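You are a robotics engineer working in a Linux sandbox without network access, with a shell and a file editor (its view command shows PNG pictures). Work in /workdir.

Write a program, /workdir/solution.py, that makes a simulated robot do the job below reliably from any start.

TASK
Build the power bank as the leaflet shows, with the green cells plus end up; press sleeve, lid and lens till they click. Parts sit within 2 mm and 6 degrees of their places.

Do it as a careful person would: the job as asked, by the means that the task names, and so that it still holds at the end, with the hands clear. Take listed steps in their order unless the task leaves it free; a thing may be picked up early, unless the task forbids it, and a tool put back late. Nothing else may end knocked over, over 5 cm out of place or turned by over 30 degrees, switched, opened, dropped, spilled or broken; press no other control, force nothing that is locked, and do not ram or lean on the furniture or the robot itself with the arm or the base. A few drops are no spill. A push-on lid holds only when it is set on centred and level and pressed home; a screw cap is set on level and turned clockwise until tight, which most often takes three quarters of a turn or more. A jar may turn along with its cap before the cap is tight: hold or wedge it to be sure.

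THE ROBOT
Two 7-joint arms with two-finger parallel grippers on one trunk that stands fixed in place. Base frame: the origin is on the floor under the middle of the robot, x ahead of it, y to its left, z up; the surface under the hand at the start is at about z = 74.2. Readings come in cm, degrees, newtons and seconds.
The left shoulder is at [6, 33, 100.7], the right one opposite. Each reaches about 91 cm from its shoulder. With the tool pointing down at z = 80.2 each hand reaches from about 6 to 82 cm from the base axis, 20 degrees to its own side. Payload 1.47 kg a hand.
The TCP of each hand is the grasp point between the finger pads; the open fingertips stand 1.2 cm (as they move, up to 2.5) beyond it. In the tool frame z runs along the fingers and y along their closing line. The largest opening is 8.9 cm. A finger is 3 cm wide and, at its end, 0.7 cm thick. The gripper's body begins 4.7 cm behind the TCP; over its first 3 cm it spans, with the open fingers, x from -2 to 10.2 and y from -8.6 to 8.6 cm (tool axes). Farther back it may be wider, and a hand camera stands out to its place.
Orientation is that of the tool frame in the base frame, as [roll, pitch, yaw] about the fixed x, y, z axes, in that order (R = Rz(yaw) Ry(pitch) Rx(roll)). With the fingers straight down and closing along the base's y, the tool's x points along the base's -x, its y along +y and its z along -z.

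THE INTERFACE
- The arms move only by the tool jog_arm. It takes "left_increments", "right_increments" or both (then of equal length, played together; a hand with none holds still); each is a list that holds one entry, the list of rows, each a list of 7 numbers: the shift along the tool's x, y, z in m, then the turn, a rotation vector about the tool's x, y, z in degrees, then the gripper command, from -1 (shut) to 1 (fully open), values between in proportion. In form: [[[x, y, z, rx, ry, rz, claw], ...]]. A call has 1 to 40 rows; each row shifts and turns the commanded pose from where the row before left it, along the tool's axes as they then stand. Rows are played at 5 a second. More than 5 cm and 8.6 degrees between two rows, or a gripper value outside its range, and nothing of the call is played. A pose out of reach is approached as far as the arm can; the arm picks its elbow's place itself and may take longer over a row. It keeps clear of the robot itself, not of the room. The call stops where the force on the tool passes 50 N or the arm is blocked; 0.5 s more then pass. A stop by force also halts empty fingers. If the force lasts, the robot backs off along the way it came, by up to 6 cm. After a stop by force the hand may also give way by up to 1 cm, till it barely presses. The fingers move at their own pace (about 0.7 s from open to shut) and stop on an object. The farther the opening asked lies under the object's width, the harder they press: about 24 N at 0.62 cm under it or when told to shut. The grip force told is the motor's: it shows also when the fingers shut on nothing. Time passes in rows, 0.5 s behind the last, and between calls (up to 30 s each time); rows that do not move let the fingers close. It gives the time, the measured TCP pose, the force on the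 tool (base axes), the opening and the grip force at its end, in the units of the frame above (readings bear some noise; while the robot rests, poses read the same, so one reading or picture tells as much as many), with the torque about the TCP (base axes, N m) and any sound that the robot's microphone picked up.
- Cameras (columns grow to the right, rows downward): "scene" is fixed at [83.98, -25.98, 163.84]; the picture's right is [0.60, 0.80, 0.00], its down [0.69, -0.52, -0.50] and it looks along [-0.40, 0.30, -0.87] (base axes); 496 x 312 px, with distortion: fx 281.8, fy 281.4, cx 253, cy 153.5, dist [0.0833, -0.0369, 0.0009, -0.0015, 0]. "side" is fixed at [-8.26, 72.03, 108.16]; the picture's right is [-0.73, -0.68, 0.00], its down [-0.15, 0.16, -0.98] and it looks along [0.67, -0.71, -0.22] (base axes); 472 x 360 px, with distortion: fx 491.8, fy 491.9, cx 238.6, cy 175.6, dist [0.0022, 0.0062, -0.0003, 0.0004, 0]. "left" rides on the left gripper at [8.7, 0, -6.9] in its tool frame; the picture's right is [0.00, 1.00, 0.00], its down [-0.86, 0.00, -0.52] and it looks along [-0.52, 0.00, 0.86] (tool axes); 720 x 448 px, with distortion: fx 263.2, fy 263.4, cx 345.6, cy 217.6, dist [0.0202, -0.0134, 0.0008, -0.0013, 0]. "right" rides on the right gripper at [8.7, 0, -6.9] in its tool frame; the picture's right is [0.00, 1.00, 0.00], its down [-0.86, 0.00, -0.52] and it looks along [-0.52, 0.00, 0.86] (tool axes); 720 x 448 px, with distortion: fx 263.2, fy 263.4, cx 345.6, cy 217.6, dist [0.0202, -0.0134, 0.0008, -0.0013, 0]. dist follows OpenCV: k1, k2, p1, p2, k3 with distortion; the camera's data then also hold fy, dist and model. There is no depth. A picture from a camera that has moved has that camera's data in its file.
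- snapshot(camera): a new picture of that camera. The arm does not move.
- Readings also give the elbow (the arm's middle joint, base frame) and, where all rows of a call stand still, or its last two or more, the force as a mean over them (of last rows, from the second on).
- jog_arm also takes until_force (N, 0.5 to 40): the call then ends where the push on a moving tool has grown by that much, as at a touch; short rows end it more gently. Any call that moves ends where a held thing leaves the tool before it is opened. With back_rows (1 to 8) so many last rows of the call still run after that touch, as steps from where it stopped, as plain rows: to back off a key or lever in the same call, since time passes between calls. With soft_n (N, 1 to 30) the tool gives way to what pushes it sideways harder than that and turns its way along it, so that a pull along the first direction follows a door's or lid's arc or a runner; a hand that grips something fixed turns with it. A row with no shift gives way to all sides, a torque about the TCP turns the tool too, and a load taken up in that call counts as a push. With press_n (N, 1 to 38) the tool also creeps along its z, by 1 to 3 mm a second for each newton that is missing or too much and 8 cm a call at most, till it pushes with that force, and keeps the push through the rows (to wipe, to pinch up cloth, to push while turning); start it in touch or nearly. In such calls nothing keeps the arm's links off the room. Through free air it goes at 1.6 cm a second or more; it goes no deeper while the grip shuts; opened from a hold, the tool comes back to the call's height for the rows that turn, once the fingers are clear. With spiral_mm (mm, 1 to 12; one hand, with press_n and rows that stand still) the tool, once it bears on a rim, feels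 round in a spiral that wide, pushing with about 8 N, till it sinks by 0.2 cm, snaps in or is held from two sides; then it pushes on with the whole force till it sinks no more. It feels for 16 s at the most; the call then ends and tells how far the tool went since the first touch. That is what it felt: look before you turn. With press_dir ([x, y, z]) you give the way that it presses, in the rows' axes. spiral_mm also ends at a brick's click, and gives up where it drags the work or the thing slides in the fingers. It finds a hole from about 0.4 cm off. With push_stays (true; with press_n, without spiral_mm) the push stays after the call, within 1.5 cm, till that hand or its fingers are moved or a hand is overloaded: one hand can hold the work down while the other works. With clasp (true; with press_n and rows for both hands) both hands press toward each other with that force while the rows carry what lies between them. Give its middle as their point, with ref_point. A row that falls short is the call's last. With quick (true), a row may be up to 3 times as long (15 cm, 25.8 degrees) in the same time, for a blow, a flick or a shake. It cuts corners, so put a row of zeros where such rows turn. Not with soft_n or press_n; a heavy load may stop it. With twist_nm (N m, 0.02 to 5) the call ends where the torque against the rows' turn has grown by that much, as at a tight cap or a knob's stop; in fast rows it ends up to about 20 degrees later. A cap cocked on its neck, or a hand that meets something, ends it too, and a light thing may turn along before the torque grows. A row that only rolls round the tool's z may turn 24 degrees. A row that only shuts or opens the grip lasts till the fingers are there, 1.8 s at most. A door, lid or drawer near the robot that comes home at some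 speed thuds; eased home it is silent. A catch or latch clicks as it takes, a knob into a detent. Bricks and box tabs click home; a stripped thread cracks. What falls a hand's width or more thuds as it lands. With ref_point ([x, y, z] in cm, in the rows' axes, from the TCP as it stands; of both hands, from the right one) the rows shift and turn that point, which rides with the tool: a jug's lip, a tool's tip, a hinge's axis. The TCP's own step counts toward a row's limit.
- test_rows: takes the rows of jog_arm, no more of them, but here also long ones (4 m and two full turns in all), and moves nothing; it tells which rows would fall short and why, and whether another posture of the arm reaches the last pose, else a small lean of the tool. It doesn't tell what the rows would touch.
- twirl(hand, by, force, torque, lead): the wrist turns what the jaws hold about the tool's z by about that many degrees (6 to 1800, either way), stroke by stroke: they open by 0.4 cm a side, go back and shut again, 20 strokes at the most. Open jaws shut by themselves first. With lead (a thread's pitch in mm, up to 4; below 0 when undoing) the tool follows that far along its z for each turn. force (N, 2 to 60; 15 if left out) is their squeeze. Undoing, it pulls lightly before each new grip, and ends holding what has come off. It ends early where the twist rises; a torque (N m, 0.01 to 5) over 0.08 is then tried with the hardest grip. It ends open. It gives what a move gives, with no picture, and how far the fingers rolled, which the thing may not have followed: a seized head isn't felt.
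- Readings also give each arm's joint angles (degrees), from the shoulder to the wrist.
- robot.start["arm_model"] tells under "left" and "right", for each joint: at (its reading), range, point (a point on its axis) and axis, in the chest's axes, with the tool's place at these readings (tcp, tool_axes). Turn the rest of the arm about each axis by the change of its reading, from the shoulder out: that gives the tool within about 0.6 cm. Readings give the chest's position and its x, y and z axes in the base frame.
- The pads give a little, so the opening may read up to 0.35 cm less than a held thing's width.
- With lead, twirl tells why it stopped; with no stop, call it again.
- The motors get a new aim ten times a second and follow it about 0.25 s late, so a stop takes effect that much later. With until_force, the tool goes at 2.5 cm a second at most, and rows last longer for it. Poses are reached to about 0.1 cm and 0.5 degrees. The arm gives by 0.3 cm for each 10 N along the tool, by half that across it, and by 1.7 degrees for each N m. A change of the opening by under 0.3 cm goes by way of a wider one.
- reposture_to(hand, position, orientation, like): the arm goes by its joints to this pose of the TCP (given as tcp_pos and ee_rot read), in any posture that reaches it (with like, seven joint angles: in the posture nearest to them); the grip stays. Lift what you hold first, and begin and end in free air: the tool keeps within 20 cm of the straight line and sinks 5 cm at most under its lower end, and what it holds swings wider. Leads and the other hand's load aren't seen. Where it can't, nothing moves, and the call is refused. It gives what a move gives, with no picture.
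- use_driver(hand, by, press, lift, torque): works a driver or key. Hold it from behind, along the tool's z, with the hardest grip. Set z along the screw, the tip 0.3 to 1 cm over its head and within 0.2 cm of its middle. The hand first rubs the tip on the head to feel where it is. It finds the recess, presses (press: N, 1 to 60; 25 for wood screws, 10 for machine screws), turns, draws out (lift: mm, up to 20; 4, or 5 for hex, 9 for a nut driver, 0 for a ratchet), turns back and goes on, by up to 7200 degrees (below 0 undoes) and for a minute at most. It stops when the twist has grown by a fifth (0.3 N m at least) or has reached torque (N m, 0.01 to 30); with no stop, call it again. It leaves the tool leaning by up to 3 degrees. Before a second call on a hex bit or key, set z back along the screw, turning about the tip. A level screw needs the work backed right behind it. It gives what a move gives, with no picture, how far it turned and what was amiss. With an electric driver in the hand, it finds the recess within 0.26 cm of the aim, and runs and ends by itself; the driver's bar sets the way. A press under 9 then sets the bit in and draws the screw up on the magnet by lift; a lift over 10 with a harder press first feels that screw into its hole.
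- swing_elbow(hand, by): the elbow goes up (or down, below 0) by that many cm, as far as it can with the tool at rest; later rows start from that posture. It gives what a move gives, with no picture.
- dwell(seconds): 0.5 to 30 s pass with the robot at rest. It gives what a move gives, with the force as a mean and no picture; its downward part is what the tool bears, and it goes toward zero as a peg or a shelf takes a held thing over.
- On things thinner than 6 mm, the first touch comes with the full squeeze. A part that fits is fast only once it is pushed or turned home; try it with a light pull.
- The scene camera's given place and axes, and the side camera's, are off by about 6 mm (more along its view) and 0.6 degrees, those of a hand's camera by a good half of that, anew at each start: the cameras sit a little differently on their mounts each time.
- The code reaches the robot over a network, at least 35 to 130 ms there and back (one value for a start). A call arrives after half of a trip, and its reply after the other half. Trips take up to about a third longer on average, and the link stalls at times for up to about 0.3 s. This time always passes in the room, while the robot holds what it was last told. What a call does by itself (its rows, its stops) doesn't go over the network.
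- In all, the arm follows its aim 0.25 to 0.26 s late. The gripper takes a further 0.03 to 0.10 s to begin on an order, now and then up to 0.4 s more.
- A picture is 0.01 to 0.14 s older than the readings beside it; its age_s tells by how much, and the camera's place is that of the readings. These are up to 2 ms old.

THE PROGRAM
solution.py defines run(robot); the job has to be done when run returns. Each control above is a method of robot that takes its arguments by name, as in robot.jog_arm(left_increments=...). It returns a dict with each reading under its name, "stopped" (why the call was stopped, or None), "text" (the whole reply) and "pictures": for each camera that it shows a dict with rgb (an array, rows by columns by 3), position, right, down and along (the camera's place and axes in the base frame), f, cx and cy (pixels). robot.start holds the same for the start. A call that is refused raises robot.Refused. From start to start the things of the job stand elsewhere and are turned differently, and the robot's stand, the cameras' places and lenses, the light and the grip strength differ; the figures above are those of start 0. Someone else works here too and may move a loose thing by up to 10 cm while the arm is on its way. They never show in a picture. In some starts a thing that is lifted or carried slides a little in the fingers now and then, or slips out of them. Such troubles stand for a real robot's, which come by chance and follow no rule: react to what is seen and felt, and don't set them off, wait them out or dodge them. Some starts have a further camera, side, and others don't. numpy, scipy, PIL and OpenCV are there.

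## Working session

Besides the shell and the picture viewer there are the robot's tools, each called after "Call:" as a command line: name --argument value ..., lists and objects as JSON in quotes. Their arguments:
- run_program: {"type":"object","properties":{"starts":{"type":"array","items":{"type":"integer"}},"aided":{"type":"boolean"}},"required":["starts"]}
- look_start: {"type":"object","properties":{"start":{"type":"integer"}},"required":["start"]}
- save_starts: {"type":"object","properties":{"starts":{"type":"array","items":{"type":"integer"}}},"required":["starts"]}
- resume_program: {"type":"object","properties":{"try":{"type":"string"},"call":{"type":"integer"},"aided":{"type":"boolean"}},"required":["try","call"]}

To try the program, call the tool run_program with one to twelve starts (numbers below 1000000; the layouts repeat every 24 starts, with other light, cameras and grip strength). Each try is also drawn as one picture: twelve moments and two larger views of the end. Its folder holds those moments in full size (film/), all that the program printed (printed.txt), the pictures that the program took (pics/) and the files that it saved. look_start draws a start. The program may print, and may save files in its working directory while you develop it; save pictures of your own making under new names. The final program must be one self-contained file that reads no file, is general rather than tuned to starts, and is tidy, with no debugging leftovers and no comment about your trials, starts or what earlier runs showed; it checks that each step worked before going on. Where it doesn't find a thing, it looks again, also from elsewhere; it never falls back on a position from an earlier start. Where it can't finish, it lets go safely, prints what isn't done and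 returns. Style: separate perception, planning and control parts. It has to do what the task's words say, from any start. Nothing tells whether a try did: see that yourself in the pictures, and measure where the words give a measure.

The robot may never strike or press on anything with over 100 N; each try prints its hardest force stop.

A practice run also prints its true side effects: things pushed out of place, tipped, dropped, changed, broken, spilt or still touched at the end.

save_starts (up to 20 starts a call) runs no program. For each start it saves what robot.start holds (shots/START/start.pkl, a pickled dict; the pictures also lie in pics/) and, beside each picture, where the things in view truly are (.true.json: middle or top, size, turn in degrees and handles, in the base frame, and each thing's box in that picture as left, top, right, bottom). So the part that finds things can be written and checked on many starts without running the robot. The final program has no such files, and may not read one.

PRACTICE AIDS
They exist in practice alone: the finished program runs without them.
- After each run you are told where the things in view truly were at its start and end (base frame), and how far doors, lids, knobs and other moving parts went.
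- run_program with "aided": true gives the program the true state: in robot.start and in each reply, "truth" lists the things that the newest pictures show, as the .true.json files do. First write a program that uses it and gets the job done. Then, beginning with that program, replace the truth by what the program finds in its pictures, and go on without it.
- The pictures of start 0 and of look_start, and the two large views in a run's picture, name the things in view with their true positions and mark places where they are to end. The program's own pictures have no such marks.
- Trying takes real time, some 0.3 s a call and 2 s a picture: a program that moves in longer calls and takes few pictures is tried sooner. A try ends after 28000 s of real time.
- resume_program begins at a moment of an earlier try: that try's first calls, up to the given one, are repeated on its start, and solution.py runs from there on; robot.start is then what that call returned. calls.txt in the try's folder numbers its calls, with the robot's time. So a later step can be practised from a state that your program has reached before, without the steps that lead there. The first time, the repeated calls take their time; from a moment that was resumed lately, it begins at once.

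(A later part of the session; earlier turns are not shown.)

```bash
cd /workdir && cat src/a_base.py src/b_hand.py src/c_shapes.py
```

```text
"""Builds the power bank of the leaflet: foot, six green cells, cap, board, sleeve, lid, lens.

The file has five parts: geometry, the shapes of the things, perception, planning and control.
Lengths are in cm and angles in degrees. A pose is a 4 x 4 matrix, in the base frame unless
its name says otherwise. A part's own frame lies in the middle of its underside, with x along
its long side and its front towards -y.
"""
import copy
import functools
import itertools
from dataclasses import dataclass, field, replace

import cv2
import numpy as np
from scipy import ndimage
from scipy.spatial import ConvexHull
from scipy.spatial.transform import Rotation

# ======================================================================================
# Geometry
# ======================================================================================

GROUND = 74.2
BARE_TABLE = GROUND - 0.2
X, Y, Z = np.eye(3)


def shift(x=0.0, y=0.0, z=0.0):
    pose = np.eye(4)
    pose[:3, 3] = x, y, z
    return pose


def turn(axis, degrees):
    pose = np.eye(4)
    pose[:3, :3] = Rotation.from_rotvec(np.multiply(axis, degrees), degrees=True).as_matrix()
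    return pose


def motion(steps):
    """The poses for rows of three shifts and a rotation vector in degrees."""
    steps = np.asarray(steps, float)
    poses = np.zeros(steps.shape[:-1] + (4, 4))
    poses[..., :3, :3] = Rotation.from_rotvec(steps[..., 3:], degrees=True).as_matrix()
    poses[..., :3, 3] = steps[..., :3]
    poses[..., 3, 3] = 1
    return poses


def step_of(pose):
    """The inverse of motion() for one pose."""
    return np.r_[pose[:3, 3], Rotation.from_matrix(pose[:3, :3]).as_rotvec(degrees=True)]


def inverse(pose):
    return np.linalg.inv(pose)


def place(pose, points):
    """Points of the pose's frame in the outer frame; many poses give many sets of points."""
    return np.asarray(points) @ np.swapaxes(pose[..., :3, :3], -1, -2) + \
        (pose[..., None, :3, 3] if pose.ndim > 2 else pose[:3, 3])


def unit(vectors):
    vectors = np.asarray(vectors, float)
    return vectors / np.maximum(np.linalg.norm(vectors, axis=-1, keepdims=True), 1e-9)


def wrap(degrees):
    return (degrees + 180) % 360 - 180


def yaw_of(pose):
    return np.degrees(np.arctan2(pose[1, 0], pose[0, 0]))


def tilt_of(pose):
    return np.degrees(np.arccos(np.clip(pose[2, 2], -1, 1)))


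def apart(a, b):
    """The distance of two poses as seen from above."""
    return float(np.linalg.norm(a[:2, 3] - b[:2, 3]))


def angle_between(a, b):
    return float(np.linalg.norm(step_of(inverse(a) @ b)[3:]))


def untwisted(pose, like):
    """The pose turned about its own z, to come as near as it can to another."""
    seen = like[:3, :3].T @ pose[:3, :3]
    return pose @ turn(Z, np.degrees(np.arctan2(seen[0, 1] - seen[1, 0], seen[0, 0] + seen[1, 1])))


def upon(face):
    """The turn that takes z into another direction."""
    axis = np.cross(Z, face) + 1e-8 * X
    return turn(unit(axis), np.degrees(np.arccos(np.clip(face[2], -1, 1))))


def standing(x, y, z, yaw=0.0):
    return shift(x, y, z) @ turn(Z, yaw)


def pointing_down(x, y, z, yaw, pitch=0.0, roll=0.0):
    """A tool pose. At yaw 0 the camera is on the robot's side; pitch lowers the camera."""
    return standing(x, y, z, yaw) @ turn(Y, -pitch) @ turn(X, roll) @ np.diag([-1.0, 1, -1, 1])


def grid(*axes):
    return np.stack(np.meshgrid(*axes, indexing="ij"), -1)


def ramp(values, zero, one):
    return np.clip((values - zero) / (one - zero), 0, 1)


# ======================================================================================
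# Shapes
# ======================================================================================

WIDE = 8.9
PAD = 1.5


def fingertip(opening):
    """How far the fingertips stand beyond the TCP: they swing on links as they open."""
    return np.sqrt(5.5 ** 2 - (opening / 2 - 0.885) ** 2) - 3.0


def block(near, far, spacing):
    """Points on the skin of a solid between two rectangles (x0, x1, y0, y1, z)."""
    near, far = np.array(near, float), np.array(far, float)
    spans = [max(r[1] - r[0] for r in (near, far)), max(r[3] - r[2] for r in (near, far)),
             np.abs(far - near).max()]
    shares = grid(*(np.linspace(0, 1, int(np.ceil(span / spacing)) + 1) for span in spans))
    shares = shares[((shares == 0) | (shares == 1)).any(-1)]
    r = near + shares[:, 2:] * (far - near)
    return np.c_[r[:, 0] + shares[:, 0] * (r[:, 1] - r[:, 0]),
                 r[:, 2] + shares[:, 1] * (r[:, 3] - r[:, 2]), r[:, 4]]


def finger_pieces(opening):
    """Both fingers with their links, as convex clouds of points in the tool frame."""
    y, tip = opening / 2, fingertip(opening)
    out, back = 5.5 + 0.37 * opening, -3.6 - 0.33 * opening
    one = [block((-PAD, PAD, y, y + 0.7, tip), (-PAD, PAD, y, y + 0.8, tip - 4.6), 0.5),
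           block((-0.9, 0.9, y + 0.7, y + 1.4, tip - 0.9),
                 (-0.9, 0.9, y + 0.7, y + 1.4, tip - 4.6), 0.7),
           block((-1.45, 1.45, y + 0.2, y + 1.7, tip - 4.0),
                 (-1.45, 1.45, min(y, 3.0), out, back), 0.9),
           block((-0.8, 0.8, 4.0, out, back), (-0.8, 0.8, 4.0, 5.5, back - 3), 1.0)]
    return one + [piece * [1, -1, 1] for piece in one]


PALM = block((-2.0, 2.6, -4.6, 4.6, -4.4), (-2.3, 3.1, -5.4, 5.4, -6.0), 1.0)
BODY = np.vstack([
    PALM,
    block((-2.3, 3.1, -5.4, 5.4, -6.0), (-3.8, 3.9, -4.8, 4.8, -17.0), 1.3),
    block((-5.7, -3.2, -1.8, 1.8, -7.7), (-5.7, -3.2, -1.8, 1.8, -12.5), 1.0),
    block((7.4, 11.2, -1.6, 1.6, -6.0), (7.4, 11.2, -1.6, 1.6, -10.0), 1.0),
    block((7.0, 8.5, -0.6, 0.6, -8.2), (3.5, 4.5, -0.6, 0.6, -11.5), 1.0),
    block((-5.0, 5.0, -5.0, 5.0, -17.0), (-9.0, 9.0, -9.0, 9.0, -27.0), 2.5)])

# Colours of faces that look up, in a picture that is scaled to give the mat its own colour.
PALETTE = {"mat": (70, 115, 90), "white": (200, 200, 190), "metal": (160, 160, 160),
           "grey": (60, 60, 60), "black": (15, 15, 15), "green": (85, 185, 90),
           "pcb": (42, 100, 58), "yellow": (200, 140, 35), "orange": (185, 90, 40),
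           "blue": (40, 65, 125)}
COLOURS = list(PALETTE)


@dataclass(frozen=True)
class Prism:
    """An upright solid with rounded corners, or a hollow; `on` is the colour around it."""
    x: float
    y: float
    half_x: float
    half_y: float
    corner: float
    bottom: float
    top: float
    colour: str
    on: str = "mat"
    hollow: bool = False

    def moved(self, x, y, z):
        return replace(self, x=self.x + x, y=self.y + y, bottom=self.bottom + z, top=self.top + z)

    def covers(self, x, y):
        dx = np.maximum(np.abs(x - self.x) - self.half_x + self.corner, 0)
        dy = np.maximum(np.abs(y - self.y) - self.half_y + self.corner, 0)
        return dx * dx + dy * dy <= self.corner ** 2

    def centre_of_corner(self, outward):
        core = np.array([self.half_x, self.half_y]) - self.corner
        return np.array([self.x, self.y]) + np.sign(outward) * core

    def outline(self, spacing=0.22):
        """Points round the prism as seen from above, and their outward directions."""
        count = 4 * int(np.pi * self.corner / 2 / spacing + 0.45)
        angles = (np.arange(count) + 0.5) * 2 * np.pi / max(count, 1)
        outward = np.c_[np.cos(angles), np.sin(angles)]
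        points = [self.centre_of_corner(outward) + self.corner * outward]
        normals = [outward]
        half = np.array([self.half_x, self.half_y])
        for axis, sign in itertools.product((0, 1), (1, -1)):
            straight = half[1 - axis] - self.corner
            along = np.linspace(-straight, straight, int(2 * straight / spacing) + 2)[1:-1]
            normal = sign * np.eye(2)[axis]
            points.append([self.x, self.y] + normal * half + np.outer(along, np.eye(2)[1 - axis]))
            normals.append(np.tile(normal, (len(along), 1)))
        return np.vstack(points), np.vstack(normals)


def disc(x, y, radius, bottom, top, colour, on="mat", hollow=False):
    return Prism(x, y, radius, radius, radius, bottom, top, colour, on, hollow)


UPRIGHT, ON_SIDE, ON_END = np.eye(4), turn(X, 90), turn(Y, 90)
FALLS = [*itertools.product((25, 65, 90, 115, 155, 180), [0]),
         *itertools.product((0, 90, 180), (1.2, 2.3)), *itertools.product((0, 180), (7.3, 8.8))]


class Shape:
    """What a part looks like from any side, and the room it takes.

    `mark` is the place of a triangle on its front; `rests` are the attitudes and the heights
    over the mat in which it is looked for, and `falls` those that a fall may leave it in.
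    """

    CELL = 0.05

    def __init__(self, name, prisms, mark=None, rests=((UPRIGHT, 0),)):
        self.name, self.prisms, self.mark, self.rests = name, prisms, mark, rests
        self.colour = COLOURS.index(prisms[0].colour)
        self.round = all(p.x == p.y == 0 and p.corner == p.half_x for p in prisms)
        self.twofold = abs(sum(p.y for p in prisms)) < 0.01
        spins = range(0, 90 if self.round else 180 if self.twofold else 360, 90)
        self.falls = [(turn(X, lean) @ turn(Z, spin), lift) for lean, lift in FALLS
                      for spin in spins if lean % 180 or not spin]
        self.half = np.max([(abs(p.x) + p.half_x, abs(p.y) + p.half_y) for p in prisms], 0)
        self.height = max(p.top for p in prisms)
        self.middle = Z * self.height / 2
        self.end_for_end = shift(z=self.height) @ turn(X, 180)
        self.radius = np.linalg.norm([*self.half, self.height / 2])
        self.origin = -np.r_[self.half, 0] - 3.5 * self.CELL
        x, y, z = (np.arange(low, high + 0.2, self.CELL)
                   for low, high in zip(self.origin, [*self.half, self.height]))
        self.voxels = np.zeros((len(x), len(y), len(z)), np.uint8)
        for p in prisms:
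            low, high = np.searchsorted(z, [p.bottom, p.top + p.hollow / 10])
            layers = self.voxels[:, :, low:high]
            layers[p.covers(x[:, None], y)] = 0 if p.hollow else COLOURS.index(p.colour) + 1
        solid = self.voxels > 0
        where = np.argwhere(solid & ~ndimage.binary_erosion(solid))
        where = where[where.sum(1) % 3 == 0]
        self.skin = self.origin + where * self.CELL
        self.skin_colours = self.voxels[tuple(where.T)] - 1
        self.cloud = self.skin[np.unique(where // 5, axis=0, return_index=True)[1]]
        self.hull = self.skin[ConvexHull(self.skin).vertices]
        self.templates = {}

    def contains(self, points):
        index = np.rint((points - self.origin) / self.CELL).astype(int)
        index = np.clip(index, 0, np.array(self.voxels.shape) - 1)
        return self.voxels[index[..., 0], index[..., 1], index[..., 2]] > 0

    def resting(self, attitude, lift=0.0):
        """The pose in which it lies on the mat in that attitude, its middle over the origin."""
        turned = attitude @ shift(*-self.middle)
        return shift(z=GROUND + lift - place(turned, self.hull)[:, 2].min()) @ turned

    def face_up(self, pose):
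        """The direction, in its own frame, that is upward in the rest nearest to a pose."""
        up = pose[2, :3]
        if self.round and abs(up[2]) < 0.7:
            return unit(up * [1, 1, 0])
        return np.where(np.arange(3) == np.abs(up).argmax(), np.sign(up), 0)

    def template(self, towards):
        """Points seen from a direction, and their colours (-1 for those beside the part)."""
        towards = tuple(np.rint(4 * unit(towards)).astype(int))
        if towards not in self.templates:
            ahead = unit(towards)
            right = unit(np.cross(ahead, [0.31, 0.17, 0.05]))
            cell = 0.15
            size = int(2 * self.radius / cell) + 12
            order = np.argsort(self.skin @ ahead)
            basis = np.array([right, np.cross(ahead, right)])
            at = np.rint((self.skin[order] - self.middle) @ basis.T / cell).astype(int) + size // 2
            nearest = np.full((size, size), -1)
            nearest[at[:, 0], at[:, 1]] = order
            gap, source = ndimage.distance_transform_edt(nearest < 0, return_indices=True)
            offset = np.moveaxis(np.indices((size, size)) - source, 0, -1) * cell
            chosen = nearest[source[0], source[1]]
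            points = self.skin[chosen] + offset @ basis
            colours = np.where(gap == 0, self.skin_colours[chosen].astype(int), -1)
            inner = ndimage.binary_erosion(nearest >= 0)
            rim = inner & ~ndimage.binary_erosion(inner, iterations=3)
            groups = [((gap > 0.9) & (gap < 3), -1)]
            groups += [(zone & (colours == colour), colour) for colour in range(len(COLOURS))
                       for zone in (rim, inner & ~rim)]
            rows = []
            for group, colour in groups:
                if group.sum() > 3:
                    count = int(min(group.sum(), 2.6 * np.sqrt(group.sum())))
                    rows.append(np.c_[np.random.default_rng(0).permutation(points[group])[:count],
                                      np.full(count, colour)])
            rows = np.vstack(rows)
            self.templates[towards] = rows[:, :3], rows[:, 3].astype(int)
        return self.templates[towards]

    def probes(self, rest):
        """Points that show from above and aslant in a rest, by their colour; and a ring round."""
        ways = [Z, 1.3 * Z + X, 1.3 * Z - X, 1.3 * Z + Y, 1.3 * Z - Y]
        templates = [self.template(way @ rest[:3, :3]) for way in ways]
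        points, colours = (np.concatenate(column) for column in zip(*templates))
        random = np.random.default_rng(0)
        groups = {colour: random.permutation(points[colours == colour])[
            :int(2.5 * np.sqrt((colours == colour).sum()))] for colour in set(colours) - {-1}}
        ring = templates[0][0][templates[0][1] < 0]
        nearest = self.cloud[np.linalg.norm(ring[:, None] - self.cloud, axis=-1).argmin(1)]
        away = (ring - nearest) @ rest[:3, :3].T * [1, 1, 0]
        return groups, ring + 0.5 * unit(away) @ rest[:3, :3]

    def edges(self, eye):
        """The edges that show from a place.

        Returns points, tangents, outward directions, the normals of the faces within, the
        prisms' numbers, and whether the prism's own wall shows beyond the edge.
        """
        rows = []
        for number, p in enumerate(self.prisms):
            if p.colour == p.on:
                continue
            flat, normal = p.outline()
            outward = np.c_[normal, 0 * normal[:, 0]]
            tall = p.top - p.bottom > 0.3 and not p.hollow
            front = (((eye[:2] - flat) * normal).sum(1) > 0) & tall
            ends = [(p.top, Z), (p.bottom, -Z)]
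            for level, up in ends if tall else [ends[int(eye[2] < p.bottom)]]:
                points = np.c_[flat, np.full(len(flat), level)]
                face, axial = (eye - points[0]) @ up > 0, np.tile(up, (len(flat), 1))
                wall = (unit(eye - points) * outward).sum(1) * (p.top - p.bottom) > 0.2
                probes = points + 0.08 * (outward * (-1 if p.hollow else 1) + (up if face else Z))
                rows.append(np.c_[points, np.cross(Z, outward), outward if face else axial,
                                  axial if face else outward, probes, np.full(len(flat), number),
                                  front & face][~front | wall & (p.half_x > 1) if face else front])
            to_eye = eye[:2] - [p.x, p.y]
            if p.top - p.bottom > 1.2 and not p.hollow and np.linalg.norm(to_eye) > 2 * p.half_x:
                levels = np.arange(p.bottom + 0.3, p.top - 0.2, 0.25)
                for sign in (1, -1):
                    centre = p.centre_of_corner(sign * np.array([-to_eye[1], to_eye[0]]))
                    line = eye[:2] - centre
                    angle = np.arctan2(line[1], line[0]) + \
                        sign * np.arccos(p.corner / np.linalg.norm(line))
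                    out = np.array([np.cos(angle), np.sin(angle), 0])
                    rows += [[np.r_[point, Z, out, out, point + 0.08 * out, number, 0]]
                             for point in np.r_[centre, 0] + p.corner * out + np.outer(levels, Z)]
        rows = np.vstack(rows)
        probes = rows[:, 12:15]
        march = probes + unit(eye - probes) * np.arange(0, 2 * self.radius, 0.1)[:, None, None]
        rows = rows[~self.contains(march).any(0)]
        return *np.split(rows[:, :12], 4, axis=1), rows[:, 15].astype(int), rows[:, 16] > 0


HOLES = [(x, y) for y in (1.1, -1.1) for x in (-2.2, 0.0, 2.2)]
FOOT = Shape("foot", [Prism(0, 0, 3.5, 2.4, 0.45, 0, 3.6, "black"),
                      Prism(0, 0, 3.8, 2.7, 0.7, 0.1, 0.75, "black"),
                      Prism(0, 0, 3.45, 2.35, 0.45, 3.5, 3.6, "grey", "grey")]
             + [disc(x, y, 0.96, 0.75, 3.55, "black", "grey", True) for x, y in HOLES]
             + [disc(x, y, 0.49, 0.7, 0.85, "metal", "black") for x, y in HOLES],
             mark=(0, -2.4, 1.9))
CELL = Shape("green cell", [disc(0, 0, 0.9, 0, 6.4, "green"),
                            disc(0, 0, 0.66, 6.33, 6.44, "white", "green")],
             rests=[(UPRIGHT, 0), (ON_END, -0.1), (turn(Y, 62), -0.1)])
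CELL_PACK = Shape("cells", [prism.moved(x, y, 0) for x, y in HOLES for prism in CELL.prisms])
CAP = Shape("cap", [Prism(0, 0, 3.5, 2.4, 0.45, 0, 1.08, "yellow"),
                    Prism(0, 0, 3.15, 2.15, 0.1, 1.08, 1.35, "yellow", "yellow"),
                    Prism(0, 0, 3.0, 2.0, 0.1, 1.08, 1.35, "yellow", "yellow", True)]
            + [Prism(0, y, 2.6, 0.35, 0.03, 1.0, 1.1, "metal", "yellow") for y in (-1.1, 1.1)]
            + [disc(x, y, 0.96, 0, 0.6, "black", "yellow", True) for x, y in HOLES])
BOARD = Shape("board", [Prism(0, 0, 2.93, 1.93, 0.2, 0, 0.1, "pcb"),
                        disc(0, 0.8, 0.52, 0.1, 0.27, "white", "pcb"),
                        disc(0, 0.8, 0.22, 0.2, 0.29, "yellow", "white"),
                        Prism(-2.0, 0.89, 0.63, 0.63, 0.2, 0.1, 0.61, "grey", "pcb"),
                        disc(2.1, 0.9, 0.37, 0.1, 0.88, "blue", "pcb")]
              + [Prism(x, -1.03, 0.71, 0.37, 0.05, bottom, top, colour, "pcb")
                 for x in (-1.6, 1.6)
                 for bottom, top, colour in ((0.1, 1.2, "pcb"), (1.2, 1.29, "metal"))],
              rests=[(UPRIGHT, 0), (UPRIGHT, 0.6), (UPRIGHT, 1.2)])
SLEEVE = Shape("sleeve", [Prism(0, 0, 3.8, 2.7, 0.7, 0, 7.7, "blue"),
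                          Prism(0, 0, 3.54, 2.44, 0.5, 0, 7.7, "black", "blue", True)],
               mark=(0, -2.7, 1.2), rests=[(UPRIGHT, 0), (ON_SIDE, 0), (ON_END, 0)])
LID = Shape("lid", [Prism(0, 0, 3.82, 2.72, 0.72, 0.3, 1.0, "white"),
                    Prism(0, 0, 3.52, 2.42, 0.45, 0.3, 0.7, "grey", "white", True),
                    disc(0, 0.8, 0.9, 0.78, 1.0, "black", "white", True)]
            + [prism for sign in (-1, 1) for prism in (
                Prism(1.6 * sign, -1.0, 0.71, 0.36, 0.03, 0.78, 1.0, "black", "white", True),
                Prism(3.44 * sign, 0, 0.07, 1.4, 0.03, 0, 0.8, "white", "white"),
                Prism(0, 2.34 * sign, 2.1, 0.07, 0.03, 0, 0.8, "white", "white"))])
LENS = Shape("lens", [disc(0, 0, 1.2, 0.6, 1.43, "orange"), disc(0, 0, 0.88, 0, 0.6, "orange"),
                      disc(0, 0, 0.93, 1.35, 1.44, "metal", "orange")])

RACK_HOLES = [(x, y) for x in (-7.2, -2.4, 2.4, 7.2) for y in (-2.4, 2.4)]
RACK = Shape("rack", [Prism(0, 0, 9.5, 4.6, 0.1, 0, 2.3, "white")]
             + [disc(x, y, 0.98, 0.5, 2.3, "grey", "white", True) for x, y in RACK_HOLES])
LEAFLET_WIDTH, LEAFLET_HEIGHT, LEAFLET_LEAN = 42.0, 27.0, 66.0


@dataclass(frozen=True)
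class Step:
    """One part's place in the foot's frame, and how it gets there.

    At `entry` over its seat it begins to fit into or round the others. It is let go `drop` over
    its seat, or else pressed down with `force`. A part that the fingers hold off its middle
    would tip on a rim, so only those with `feel` are pushed about to find their way in.
    `catches` is the number of catches that hold once the part is home.
    """
    shape: Shape
    seat: tuple
    entry: float
    force: float = 5.0
    drop: float = 0.0
    catches: int = 0
    feel: bool = True


STEPS = [Step(FOOT, (0, 0, 0), 0),
         *(Step(CELL, (x, y, 0.75), 2.85, drop=1.6) for x, y in HOLES),
         Step(CAP, (0, 0, 6.5), 0.75),
         Step(BOARD, (0, 0, 7.6), 0.3, feel=False),
         Step(SLEEVE, (0, 0, 0.8), 7.05, force=20, catches=1),
         Step(LID, (0, 0, 8.2), 0.7, force=24, catches=2),
         Step(LENS, (0, 0.8, 8.6), 0.6, force=20, catches=3)]
```

```bash
cd /workdir && cat src/d_view.py src/e_fit.py
```

```text
# ======================================================================================
# Perception: pictures
# ======================================================================================


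class View:
    """One picture of a hand's camera, with the lens and the place it was taken from."""

    def __init__(self, side, picture, tool, opening, mount=(0,) * 6):
        self.side, self.tool, self.opening = side, tool, opening
        self.rgb = np.ascontiguousarray(picture["rgb"])
        self.focal = np.array([picture["f"], picture.get("fy", picture["f"])], float)
        self.centre = np.array([picture["cx"], picture["cy"]], float)
        self.bend = [float(value) for value in picture.get("dist", [0] * 5)]
        self.told = shift(*picture["position"])
        self.told[:3, :3] = Rotation.from_matrix(
            np.transpose([picture["right"], picture["down"], picture["along"]])).as_matrix()
        self.gain, self.rates, self.blinds = None, None, []
        self.correct(mount)

    def correct(self, mount):
        """Applies the camera's true seat on its mount, and masks out the hand's own fingers."""
        self.pose = self.told @ motion(mount)
        self.eye = self.pose[:3, 3]
        self.clear = np.zeros(self.rgb.shape[:2], np.uint8)
        self.clear[2:-2, 2:-2] = 1
        for piece in finger_pieces(self.opening) + [PALM]:
            hull = cv2.convexHull(np.int32(self.project(place(self.tool, piece))))
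            cv2.fillConvexPoly(self.clear, hull, 0)
        self.clear = cv2.erode(self.clear, np.ones((5, 5), np.uint8))

    def project(self, points, precision=np.float64):
        back = inverse(self.pose).astype(precision)
        seen = back[:3, :3] @ points.reshape(-1, 3).T.astype(precision) + back[:3, 3:]
        x, y = flat = np.clip(seen[:2] / np.maximum(seen[2], 0.1), -3, 3)
        k1, k2, p1, p2, k3 = self.bend
        r = np.minimum(x * x + y * y, 3.0)
        flat = flat * (1 + r * (k1 + r * (k2 + r * k3)) + 2 * p2 * x + 2 * p1 * y)
        flat += np.array([[p2], [p1]], precision) * r
        flat = flat * self.focal.astype(precision)[:, None] + self.centre.astype(precision)[:, None]
        return flat.T.reshape(points.shape[:-1] + (2,))

    def directions(self, pixels):
        """The pixels' lines of sight in the camera's own frame."""
        matrix = np.diag([*self.focal, 1.0])
        matrix[:2, 2] = self.centre
        flat = cv2.undistortPointsIter(np.reshape(pixels, (-1, 1, 2)).astype(float), matrix,
                                       np.array(self.bend), None, None, (3, 20, 1e-8))
        return unit(np.c_[flat.reshape(-1, 2), np.ones(len(flat))])

    def sees(self, pixels):
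        return sample(self.clear, pixels, cv2.INTER_NEAREST) > 0

    def mat_colour(self):
        """The colour of the mat in this picture, and the share of the picture it fills."""
        pixels = np.float32(self.rgb[::4, ::4])[self.clear[::4, ::4] > 0] + 1
        red, green, blue = pixels.T
        mat = (green > 1.2 * red) & (green > 0.9 * blue) & (blue > 0.9 * red) & (green > 35)
        return (np.median(pixels[mat], 0) if mat.any() else PALETTE["mat"]), mat.mean()

    def develop(self, gain):
        """Evens out the camera's cast and rates each pixel, 0 to 100, for each of the colours."""
        self.gain = np.float32(gain)
        image = cv2.GaussianBlur(self.rgb * self.gain, (0, 0), 0.7) + 8
        red, blue = np.log(image[..., 0] / image[..., 1]), np.log(image[..., 2] / image[..., 1])
        light = np.log(image[..., 1] / 123)
        blown = ramp(self.rgb.min(-1).astype(np.float32), 200, 235)
        plain = np.maximum(ramp(np.hypot(red + 0.07, blue + 0.07), 0.3, 0.17), blown)
        warm = ramp(red - blue, 0.14, 0.32) * ramp(red, -0.22, -0.06) * ramp(blue, -0.05, -0.18)
        reddish = ramp(red + 0.65 * blue, -0.15, -0.08)
        bluish = ramp(blue, -0.02, 0.14) * ramp(red, -0.08, -0.2) * (1 - blown)
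        dark = plain * ramp(light, -0.05, -0.35)
        rates = {
            "mat": ramp(np.hypot((red + 0.44) / 1.6, blue + 0.23), 0.1, 0.06)
            * ramp(light, -0.9, -0.6) * ramp(light, 0.6, 0.45),
            "white": plain * ramp(light, -0.15, 0.15),
            "metal": plain * ramp(light, -0.6, -0.2),
            "grey": dark,
            "black": np.maximum(dark, ramp(light, -1.0, -1.5) * (1 - bluish)),
            "green": ramp(blue - 0.43 * red, -0.11, -0.2) * ramp(red, -0.14, -0.27),
            "pcb": ramp(blue, -0.22, -0.32) * ramp(red, -0.2, -0.35),
            "yellow": warm * (1 - reddish),
            "orange": warm * reddish,
            "blue": bluish}
        self.rates = np.stack([np.uint8(100 * rates[colour]) for colour in COLOURS], -1)

    def lookup(self, points):
        """Row and column of the points' pixels; those outside land on the masked border."""
        pixels = np.rint(self.project(points, np.float32)).astype(np.int32)
        rows, columns = self.clear.shape
        return np.clip(pixels[..., 1], 0, rows - 1), np.clip(pixels[..., 0], 0, columns - 1)

    def without(self, things):
        """This view with some things masked out."""
        view = copy.copy(self)
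        view.clear = self.clear.copy()
        for thing in things:
            if (place(inverse(self.pose), thing.hull)[:, 2] > 1).all():
                hull = cv2.convexHull(np.int32(self.project(thing.hull)))
                cv2.fillConvexPoly(view.clear, hull, 0)
                cv2.polylines(view.clear, [hull], True, 0, 5)
        return view

    def shaded(self):
        """This view, allowing that whatever lies deep between the fingers may look dark."""
        side, view = self.opening / 2, copy.copy(self)
        gap = block((-PAD, PAD, -side, side, fingertip(self.opening) - 0.6),
                    (-PAD, PAD, -side, side, -1), 1)
        zone = np.zeros_like(self.clear)
        cv2.fillConvexPoly(zone, cv2.convexHull(np.int32(self.project(place(self.tool, gap)))), 1)
        rates, view.rates = self.rates[zone > 0], self.rates.copy()
        white, metal, black = (COLOURS.index(colour) for colour in ("white", "metal", "black"))
        rates[:, white] = rates[:, metal]
        view.rates[zone > 0, 1:] = np.maximum(rates[:, 1:], rates[:, [black]])
        return view

    def behind(self, things):
        """This view, knowing of things that may hide others."""
        view = copy.copy(self)
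        view.blinds = self.blinds + [copy.copy(thing) for thing in things]
        return view

    def shows(self, points):
        """Which of the points are not hidden by the boxes round those things."""
        shown = np.ones(len(points), bool)
        for thing in self.blinds:
            back = inverse(thing.pose @ shift(*thing.shape.middle))
            start = place(back, points)
            way = place(back, self.eye) - start + 1e-9
            walls = np.sign(way) * (np.r_[thing.shape.half, thing.shape.height / 2] + 0.05)
            enter, leave = ((-walls - start) / way).max(1), ((walls - start) / way).min(1)
            graze = 0.25 / np.linalg.norm(way, axis=1)
            shown &= np.maximum(enter, 0) + graze > np.minimum(leave, 1)
        return shown


def sample(image, pixels, how=cv2.INTER_LINEAR):
    """The image's values at any array of pixel positions; zero outside of it."""
    count = pixels.size // 2
    flat = np.zeros((-(-max(count, 1) // 1024) * 1024, 2), np.float32)
    flat[:count] = pixels.reshape(-1, 2)
    values = cv2.remap(image, flat.reshape(-1, 1024, 2), None, how)
    return values.reshape(len(flat), -1)[:count].reshape(pixels.shape[:-1] + image.shape[2:])


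def landmarks(view, plane, half, cell):
    """SIFT points of the picture as laid flat on a plane: places, directions, descriptors."""
    steps = np.arange(-half, half, cell)
    points = place(plane, grid(steps, steps, [0.0])[:, :, 0])
    pixels = view.project(points)
    steep = np.abs(unit(view.eye - points) @ plane[:3, 2]) > 0.5
    mask = cv2.erode(np.uint8(view.sees(pixels) & steep), np.ones((11, 11), np.uint8))
    flat = sample(cv2.cvtColor(view.rgb, cv2.COLOR_RGB2GRAY), pixels, cv2.INTER_CUBIC)
    sift = cv2.SIFT_create(contrastThreshold=0.012, enable_precise_upscale=True)
    found = {key.pt: key for key in sift.detect(flat, mask) if key.size > 2.5}
    keys = sorted(found.values(), key=lambda key: -key.response)[:900]
    for key in keys:
        key.angle = 0
    keys, descriptors = sift.compute(flat, keys)
    if len(keys) < 2:
        return np.zeros((2, 3)), np.zeros((2, 3)), np.zeros((2, 128), np.float32)
    places = place(plane, [(key.pt[1] * cell - half, key.pt[0] * cell - half, 0) for key in keys])
    return places, view.directions(view.project(places)), np.float32(unit(descriptors))


def pair_landmarks(marks, reach):
    """Landmarks seen in two views: both views' numbers and both directions."""
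    pairs = [np.zeros((0, 8))]
    for (i, a), (j, b) in itertools.combinations(enumerate(marks), 2):
        gap = (a[0] ** 2).sum(1)[:, None] + (b[0] ** 2).sum(1) - 2 * a[0] @ b[0].T
        likeness = np.where(gap < reach ** 2, a[2] @ b[2].T, 0)
        rows, best = np.arange(len(likeness)), likeness.argmax(1)
        mutual = likeness.argmax(0)[best] == rows
        first = likeness[rows, best]
        likeness[rows, best] = 0
        good = mutual & (first > 0.86) & (1 - first < 0.55 * (1 - likeness.max(1)))
        pairs.append(np.c_[np.tile([i, j], (good.sum(), 1)), a[1][good], b[1][best[good]]])
    pairs = np.vstack(pairs)
    return pairs[:, 0].astype(int), pairs[:, 1].astype(int), pairs[:, 2:5], pairs[:, 5:]


def intersect(first, second, from_first, from_second):
    """Where pairs of sight lines meet: the points, the miss in radians, the sine between."""
    a = np.einsum("nij,nj->ni", first[:, :3, :3], from_first)
    b = np.einsum("nij,nj->ni", second[:, :3, :3], from_second)
    base, across = second[:, :3, 3] - first[:, :3, 3], np.cross(a, b)
    sine = np.maximum(np.linalg.norm(across, axis=1), 1e-6)
    across /= sine[:, None]
    along_a = (np.cross(base, b) * across).sum(1) / sine
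    along_b = (np.cross(base, a) * across).sum(1) / sine
    points = first[:, :3, 3] + (a * along_a[:, None] + base + b * along_b[:, None]) / 2
    return points, (base * across).sum(1) / (np.hypot(along_a, along_b) + 1e-6), sine


def balance(views):
    """Finds each camera's gains, from the mat's colour, and develops the views with them."""
    gains = {}
    for side in {view.side for view in views}:
        own = [view for view in views if view.side == side]
        colours = sorted((view.mat_colour() for view in own), key=lambda found: -found[1])
        gains[side] = PALETTE["mat"] / np.median([colour for colour, _ in colours[:7]], 0)
        for view in own:
            view.develop(gains[side])
    return gains


def calibrate(views):
    """Finds how each camera sits on its hand, by making the views of the table agree.

    Each view may also differ a little from its reading. The views are corrected in place.
    """
    marks = []
    for view in views:
        ahead = unit(view.pose[:3, 2] - Z)
        middle = view.eye + ahead * (GROUND - view.eye[2]) / ahead[2]
        marks.append(landmarks(view, shift(*middle), 28, 0.085))
    i, j, from_i, from_j = pair_landmarks(marks, 3.5)
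    told = np.array([view.told for view in views])
    sides = sorted({view.side for view in views})
    shares = np.c_[[[view.side == side for side in sides] for view in views], np.eye(len(views))]
    spread = np.r_[np.tile([0.3, 0.3, 0.5, 0.4, 0.4, 0.4], len(sides)),
                   np.tile([0.04, 0.04, 0.04, 0.1, 0.1, 0.1], len(views))]
    unknown = np.zeros((shares.shape[1], 6))

    def errors(first, second):
        points, miss, sine = intersect(first, second, from_i, from_j)
        return np.c_[miss / 0.001, (points[:, 2] - GROUND) * sine / 0.06], points, sine

    for scale in (16, 16, 8, 8, 4, 4, 2, 2, 1.5, 1.5, 1.5):
        poses = told @ motion(shares @ unknown)
        error, points, sine = errors(poses[i], poses[j])
        sound = (np.abs(points[:, 2] - GROUND - 3) < 5) & (sine > 0.15)
        weight = sound[:, None] / (1 + (error / scale) ** 2) ** 2
        on_mat = np.zeros(len(i), bool)
        for k, view in enumerate(views):
            around = points[i == k, None] + 0.6 * np.array([X, Y, -X, -Y])
            on_mat[i == k] = view.rates[view.lookup(around)][..., 0].min(-1) > 50
        weight[:, 1] *= weight[:, 0] * on_mat
        jacobian = np.zeros((len(i), 2, len(unknown), 6))
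        for axis, nudge in enumerate(motion(np.eye(6) * 1e-3)):
            for number, moved in ((i, errors(poses[i] @ nudge, poses[j])),
                                  (j, errors(poses[i], poses[j] @ nudge))):
                jacobian[..., axis] += (moved[0] - error)[..., None] * shares[number, None] / 1e-3
        jacobian = jacobian.reshape(2 * len(i), -1)
        weighted = jacobian.T * weight.ravel() * 0.3
        unknown -= np.linalg.solve(weighted @ jacobian + np.diag(spread ** -2),
                                   weighted @ error.ravel() + unknown.ravel() / spread ** 2
                                   ).reshape(-1, 6)
    for view, mount in zip(views, shares @ unknown):
        view.correct(mount)
    return dict(zip(sides, unknown))


# ======================================================================================
# Perception: poses
# ======================================================================================

FREE = (0.4, 0.4, 0.4, 8, 8, 8)
LEVEL = (0.4, 0.4, 0.03, 0.4, 0.4, 8)
SEATED = (0.15, 0.15, 0.1, 1.5, 1.5, 2)
WORKSPACE = np.array([(28, -50, GROUND), (90, 56, GROUND + 10.4)])


def nudged(pose, steps, pivot):
    """The pose moved by small steps along and about the axes of a pivot."""
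    return pivot @ motion(steps) @ (inverse(pivot) @ pose)


def best_views(shape, pose, views, count):
    """The nearest views that show most of the part."""
    points = place(pose, shape.cloud[::len(shape.cloud) // 40])
    worth = [view.clear[view.lookup(points)].mean() ** 2
             / np.linalg.norm(view.eye - points.mean(0)) ** 2 for view in views]
    return [views[k] for k in np.argsort(worth)[::-1][:count] if worth[k] > 5e-5]


class Palette:
    """The colours that some views should show of a shape near some pose."""

    def __init__(self, shape, pose, views):
        self.shape, self.samples, self.most = shape, [], 1e-9
        for view in views:
            sight = place(inverse(pose), view.eye) - shape.middle
            points, colours = shape.template(sight)
            weight = 1 / (np.linalg.norm(sight) ** 2 * len(points))
            shown = view.shows(place(pose, points))
            self.samples.append((view, points[shown], colours[shown], weight))
            self.most += weight * len(points)

    def tally(self, poses):
        """For each pose and colour, and last for the part's outside: the hits and the tries."""
        hits, tries = np.zeros((2, len(poses), len(COLOURS) + 1))
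        for view, points, colours, weight in self.samples:
            rows, columns = view.lookup(place(poses, points))
            rates = view.rates[rows, columns, np.where(colours < 0, self.shape.colour, colours)]
            clear, groups = view.clear[rows, columns], weight * np.eye(len(COLOURS) + 1)[colours]
            hits += (clear * np.where(colours < 0, 100 - rates, rates) / 100) @ groups
            tries += clear @ groups
        return hits, tries

    def likeness(self, poses):
        """How well the views bear out each of the poses, from -1 to 1."""
        hits, tries = self.tally(poses)
        return (2 * hits - tries).sum(1) / (tries.sum(1) + 0.03 * self.most)

    def verdict(self, pose):
        """A stricter figure, from 0 to 1, in which each of the colours has to be there."""
        hits, tries = (row[0] for row in self.tally(pose[None]))
        powers = np.sqrt(tries) / (np.sqrt(tries).sum() + 1e-9)
        shown = tries.sum() / self.most
        return np.prod((0.02 + hits / (tries + 1e-9)) ** powers) * ramp(shown, 0.05, 0.25)


def match_colours(shape, pose, views, spread, pivot=None, rounds=8):
    """Draws poses round the given one, ever closer round those whose colours match best."""
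    pivot = shift(*place(pose, shape.middle)) if pivot is None else pivot
    random, palette = np.random.default_rng(0), Palette(shape, pose, views)
    mean, scatter = np.zeros(6), np.diag(np.square(spread, dtype=float))
    for _ in range(rounds):
        steps = np.r_[[mean], random.multivariate_normal(mean, scatter, 110, method="cholesky")]
        score = palette.likeness(nudged(pose, steps, pivot))
        elite = steps[np.argsort(0.004 * ((steps / spread) ** 2).sum(1) - score)[:16]]
        scatter = 0.7 * (elite - mean).T @ (elite - mean) / len(elite) + 0.2 * scatter
        mean = elite.mean(0)
    return nudged(pose, mean, pivot)


class Outline:
    """The edges that one view should show of a shape near some pose."""

    def __init__(self, shape, pose, view):
        edges = shape.edges(place(inverse(pose), view.eye))
        shown = view.shows(place(pose, edges[0] + 0.1 * edges[2]))
        self.points, self.tangents, self.outward, faces, self.prisms, self.folds = (
            column[shown] for column in edges)
        own, around, bare = (np.array(column)[self.prisms] for column in zip(*[
            (PALETTE[p.colour], PALETTE[p.on], p.on == "mat") for p in shape.prisms]))
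        within, beyond = (own * (0.55 + 0.45 * np.maximum(normals @ pose[2, :3], 0))[:, None]
                          for normals in (faces, self.outward))
        self.inner, self.outer = within, np.where(self.folds[:, None], beyond, around)
        self.bare, self.view, self.image = bare & ~self.folds, view, np.float32(view.rgb)

    def contrast(self, beyond, colours):
        """How the colour should change inward across each edge, given what lies beyond it.

        A change of hue counts for more than one of brightness, which a shadow also makes.
        """
        other = self.bare & (sample(self.view.rates[..., 0], beyond) < 30) & \
            (np.linalg.norm(colours - self.inner, axis=1) > 40)
        outer = np.where(other[:, None], colours, self.outer)
        change, brighter = self.inner - outer, unit(outer)
        return unit(change - 0.8 * brighter * (change * brighter).sum(1, keepdims=True))

    def measure(self, pose, reach):
        """The edges' normals in the picture, how far off they lie, weights, and what is clear."""
        pixels, ahead, outside = (self.view.project(place(pose, self.points + 0.02 * way))
                                  for way in (0, self.tangents, self.outward))
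        along = (ahead - pixels) / 0.02
        normals = unit(along[:, ::-1] * [1, -1])
        normals *= np.sign(((outside - pixels) * normals).sum(1))[:, None]
        steps = np.arange(-reach - 1.5, reach + 1.6, 0.5)
        lines = pixels[:, None] + steps[:, None] * normals[:, None]
        profile = sample(self.image, lines + np.multiply.outer([-1, 0, 1], unit(along)[:, None]))
        profile = profile.mean(0) * self.view.gain
        profile = np.einsum("nsc,nc->ns", profile, self.contrast(lines[:, -1], profile[:, -1]))
        slope = ndimage.gaussian_filter1d(-profile, 1.4, axis=1, order=1, mode="nearest") * 2
        before, here, after = slope[:, 1:-3], slope[:, 2:-2], slope[:, 3:-1]
        peaks = np.where((here > before) & (here >= after), here, 0)
        peak = (np.sqrt(np.maximum(peaks, 0)) * np.exp(-(steps[2:-2] / reach) ** 2)).argmax(1)
        a, b, c = (values[np.arange(len(peak)), peak] for values in (before, peaks, after))
        offsets = steps[2:-2][peak] + np.clip((c - a) / np.maximum(2 * b - a - c, 1e-6), -1, 1) / 4
        clear = self.view.sees(lines[:, [1, len(steps) // 2, -2]]).all(1)
        clear = clear * np.where(self.folds, 0.4, 1)
        length = np.minimum(np.linalg.norm(along, axis=1) / 12, 1)
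        return normals, offsets, ramp(b, 1.5, 10) * clear * length, clear


def match_edges(shape, pose, views, spread, pivot=None, expected=None):
    """Moves the pose till its edges lie on those of the pictures.

    `spread` tells how far it may stray from the expected pose. Also returns the share of
    the edges in view that were found.
    """
    expected = pose if expected is None else expected
    pivot = shift(*place(expected, shape.middle)) if pivot is None else pivot
    step = step_of(inverse(pivot) @ pose @ inverse(expected) @ pivot)
    stiffness, found = np.asarray(spread, float) ** -2, 0.0
    outlines = [Outline(shape, pose, view) for view in views]
    for reach, scale in ((4, 2.5), (3, 1.5), (2.5, 1.0), (2, 0.7), (2, 0.7)):
        poses = nudged(expected, step + np.r_[[np.zeros(6)], np.eye(6) * 0.01], pivot)
        normal, pull, hits, shown = np.diag(stiffness), -stiffness * step, 0, 1e-9
        for outline in outlines:
            normals, offsets, weight, clear = outline.measure(poses[0], reach)
            pixels = outline.view.project(place(poses, outline.points))
            jacobian = ((pixels[1:] - pixels[0]) * normals).sum(-1) / 0.01
            hits += (clear * (weight > 0) * (np.abs(offsets) < 1.2)).sum()
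            shown += clear.sum()
            weight = weight / (1 + (offsets / scale) ** 2) ** 1.5 * 0.6
            normal += (jacobian * weight) @ jacobian.T
            pull += jacobian @ (weight * offsets)
        step, found = step + np.linalg.solve(normal, pull), hits / shown
    return nudged(expected, step, pivot), found


class Volume:
    """For each small cell over the table, the per cent of the views that show each colour there."""

    CELL, RIM = 1 / 3, 36

    def __init__(self, views):
        self.axes = [np.arange(low, high, self.CELL) for low, high in zip(*WORKSPACE)]
        self.ground = grid(*self.axes[:2], [0.0])[:, :, 0]
        rows, columns, layers = (len(axis) for axis in self.axes)
        self.count = np.zeros((rows, columns, layers), np.uint8)
        self.share = np.zeros((len(COLOURS), layers, rows + 2 * self.RIM, columns + 2 * self.RIM),
                              np.uint8)
        flat = self.ground.reshape(-1, 3)
        reaches = [np.flatnonzero(np.linalg.norm(flat - view.eye * [1, 1, 0], axis=1) < 32)
                   for view in views]
        for layer, level in enumerate(self.axes[2]):
            sums = np.zeros((len(flat), len(COLOURS)), np.uint16)
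            count = np.zeros(len(flat), np.uint8)
            for view, near in zip(views, reaches):
                pixels = view.lookup(flat[near] + level * Z)
                sums[near] += view.rates[pixels] * view.clear[pixels][:, None]
                count[near] += view.clear[pixels]
            self.count[..., layer] = count.reshape(rows, columns)
            self.share[:, layer, self.RIM:-self.RIM, self.RIM:-self.RIM] = \
                (sums.T // np.maximum(count, 2)).reshape(-1, rows, columns)

    def votes(self, colour):
        return np.moveaxis(self.share[COLOURS.index(colour), :, self.RIM:-self.RIM,
                                      self.RIM:-self.RIM], 0, -1)

    def mat(self):
        """The low and the high corner of the mat."""
        seen = self.votes("mat")[..., 0] > 60
        spans = [axis[seen.sum(1 - k) > 20] for k, axis in enumerate(self.axes[:2])]
        return np.transpose([(span.min(), span.max()) for span in spans])

    def mean(self, colour, points):
        """For each place on the table, the colour's mean share at points that lie so round it."""
        rim, (layers, rows, columns) = self.RIM, self.share.shape[1:]
        total = np.zeros(self.count.shape[:2], np.uint16)
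        for x, y, z in np.rint((points - Z * GROUND) / self.CELL).astype(int):
            total += self.share[colour, min(max(z, 0), layers - 1),
                                rim + x:rows - rim + x, rim + y:columns - rim + y]
        return total * np.float32(0.01 / len(points))

    def candidates(self, shape, rests, number):
        """The poses at which the shape matches the colours best: so many for each of some rests."""
        found = []
        for attitude, lift in rests:
            rest = shape.resting(attitude, lift)
            groups, halo = shape.probes(rest)
            powers = np.sqrt([len(points) for points in groups.values()])
            plumb = abs(rest[2, 2]) > 0.99
            period = 1 if plumb and shape.round else 180 if plumb and shape.twofold else 360
            poses = [turn(Z, yaw) @ rest for yaw in range(0, period, 10)]
            scores = np.array([
                np.prod([(self.mean(colour, place(pose, points)) + 0.05) ** power
                         for (colour, points), power in zip(groups.items(), powers / powers.sum())],
                        axis=0) * (1 - 0.8 * self.mean(shape.colour, place(pose, halo)))
                for pose in poses])
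            peaks = np.argwhere((scores == ndimage.maximum_filter(scores, 7, mode="wrap"))
                                & (scores > 0.2))
            found += [shift(self.axes[0][x], self.axes[1][y]) @ poses[k]
                      for k, x, y in peaks[np.argsort(-scores[tuple(peaks.T)])[:number]]]
        return found
```

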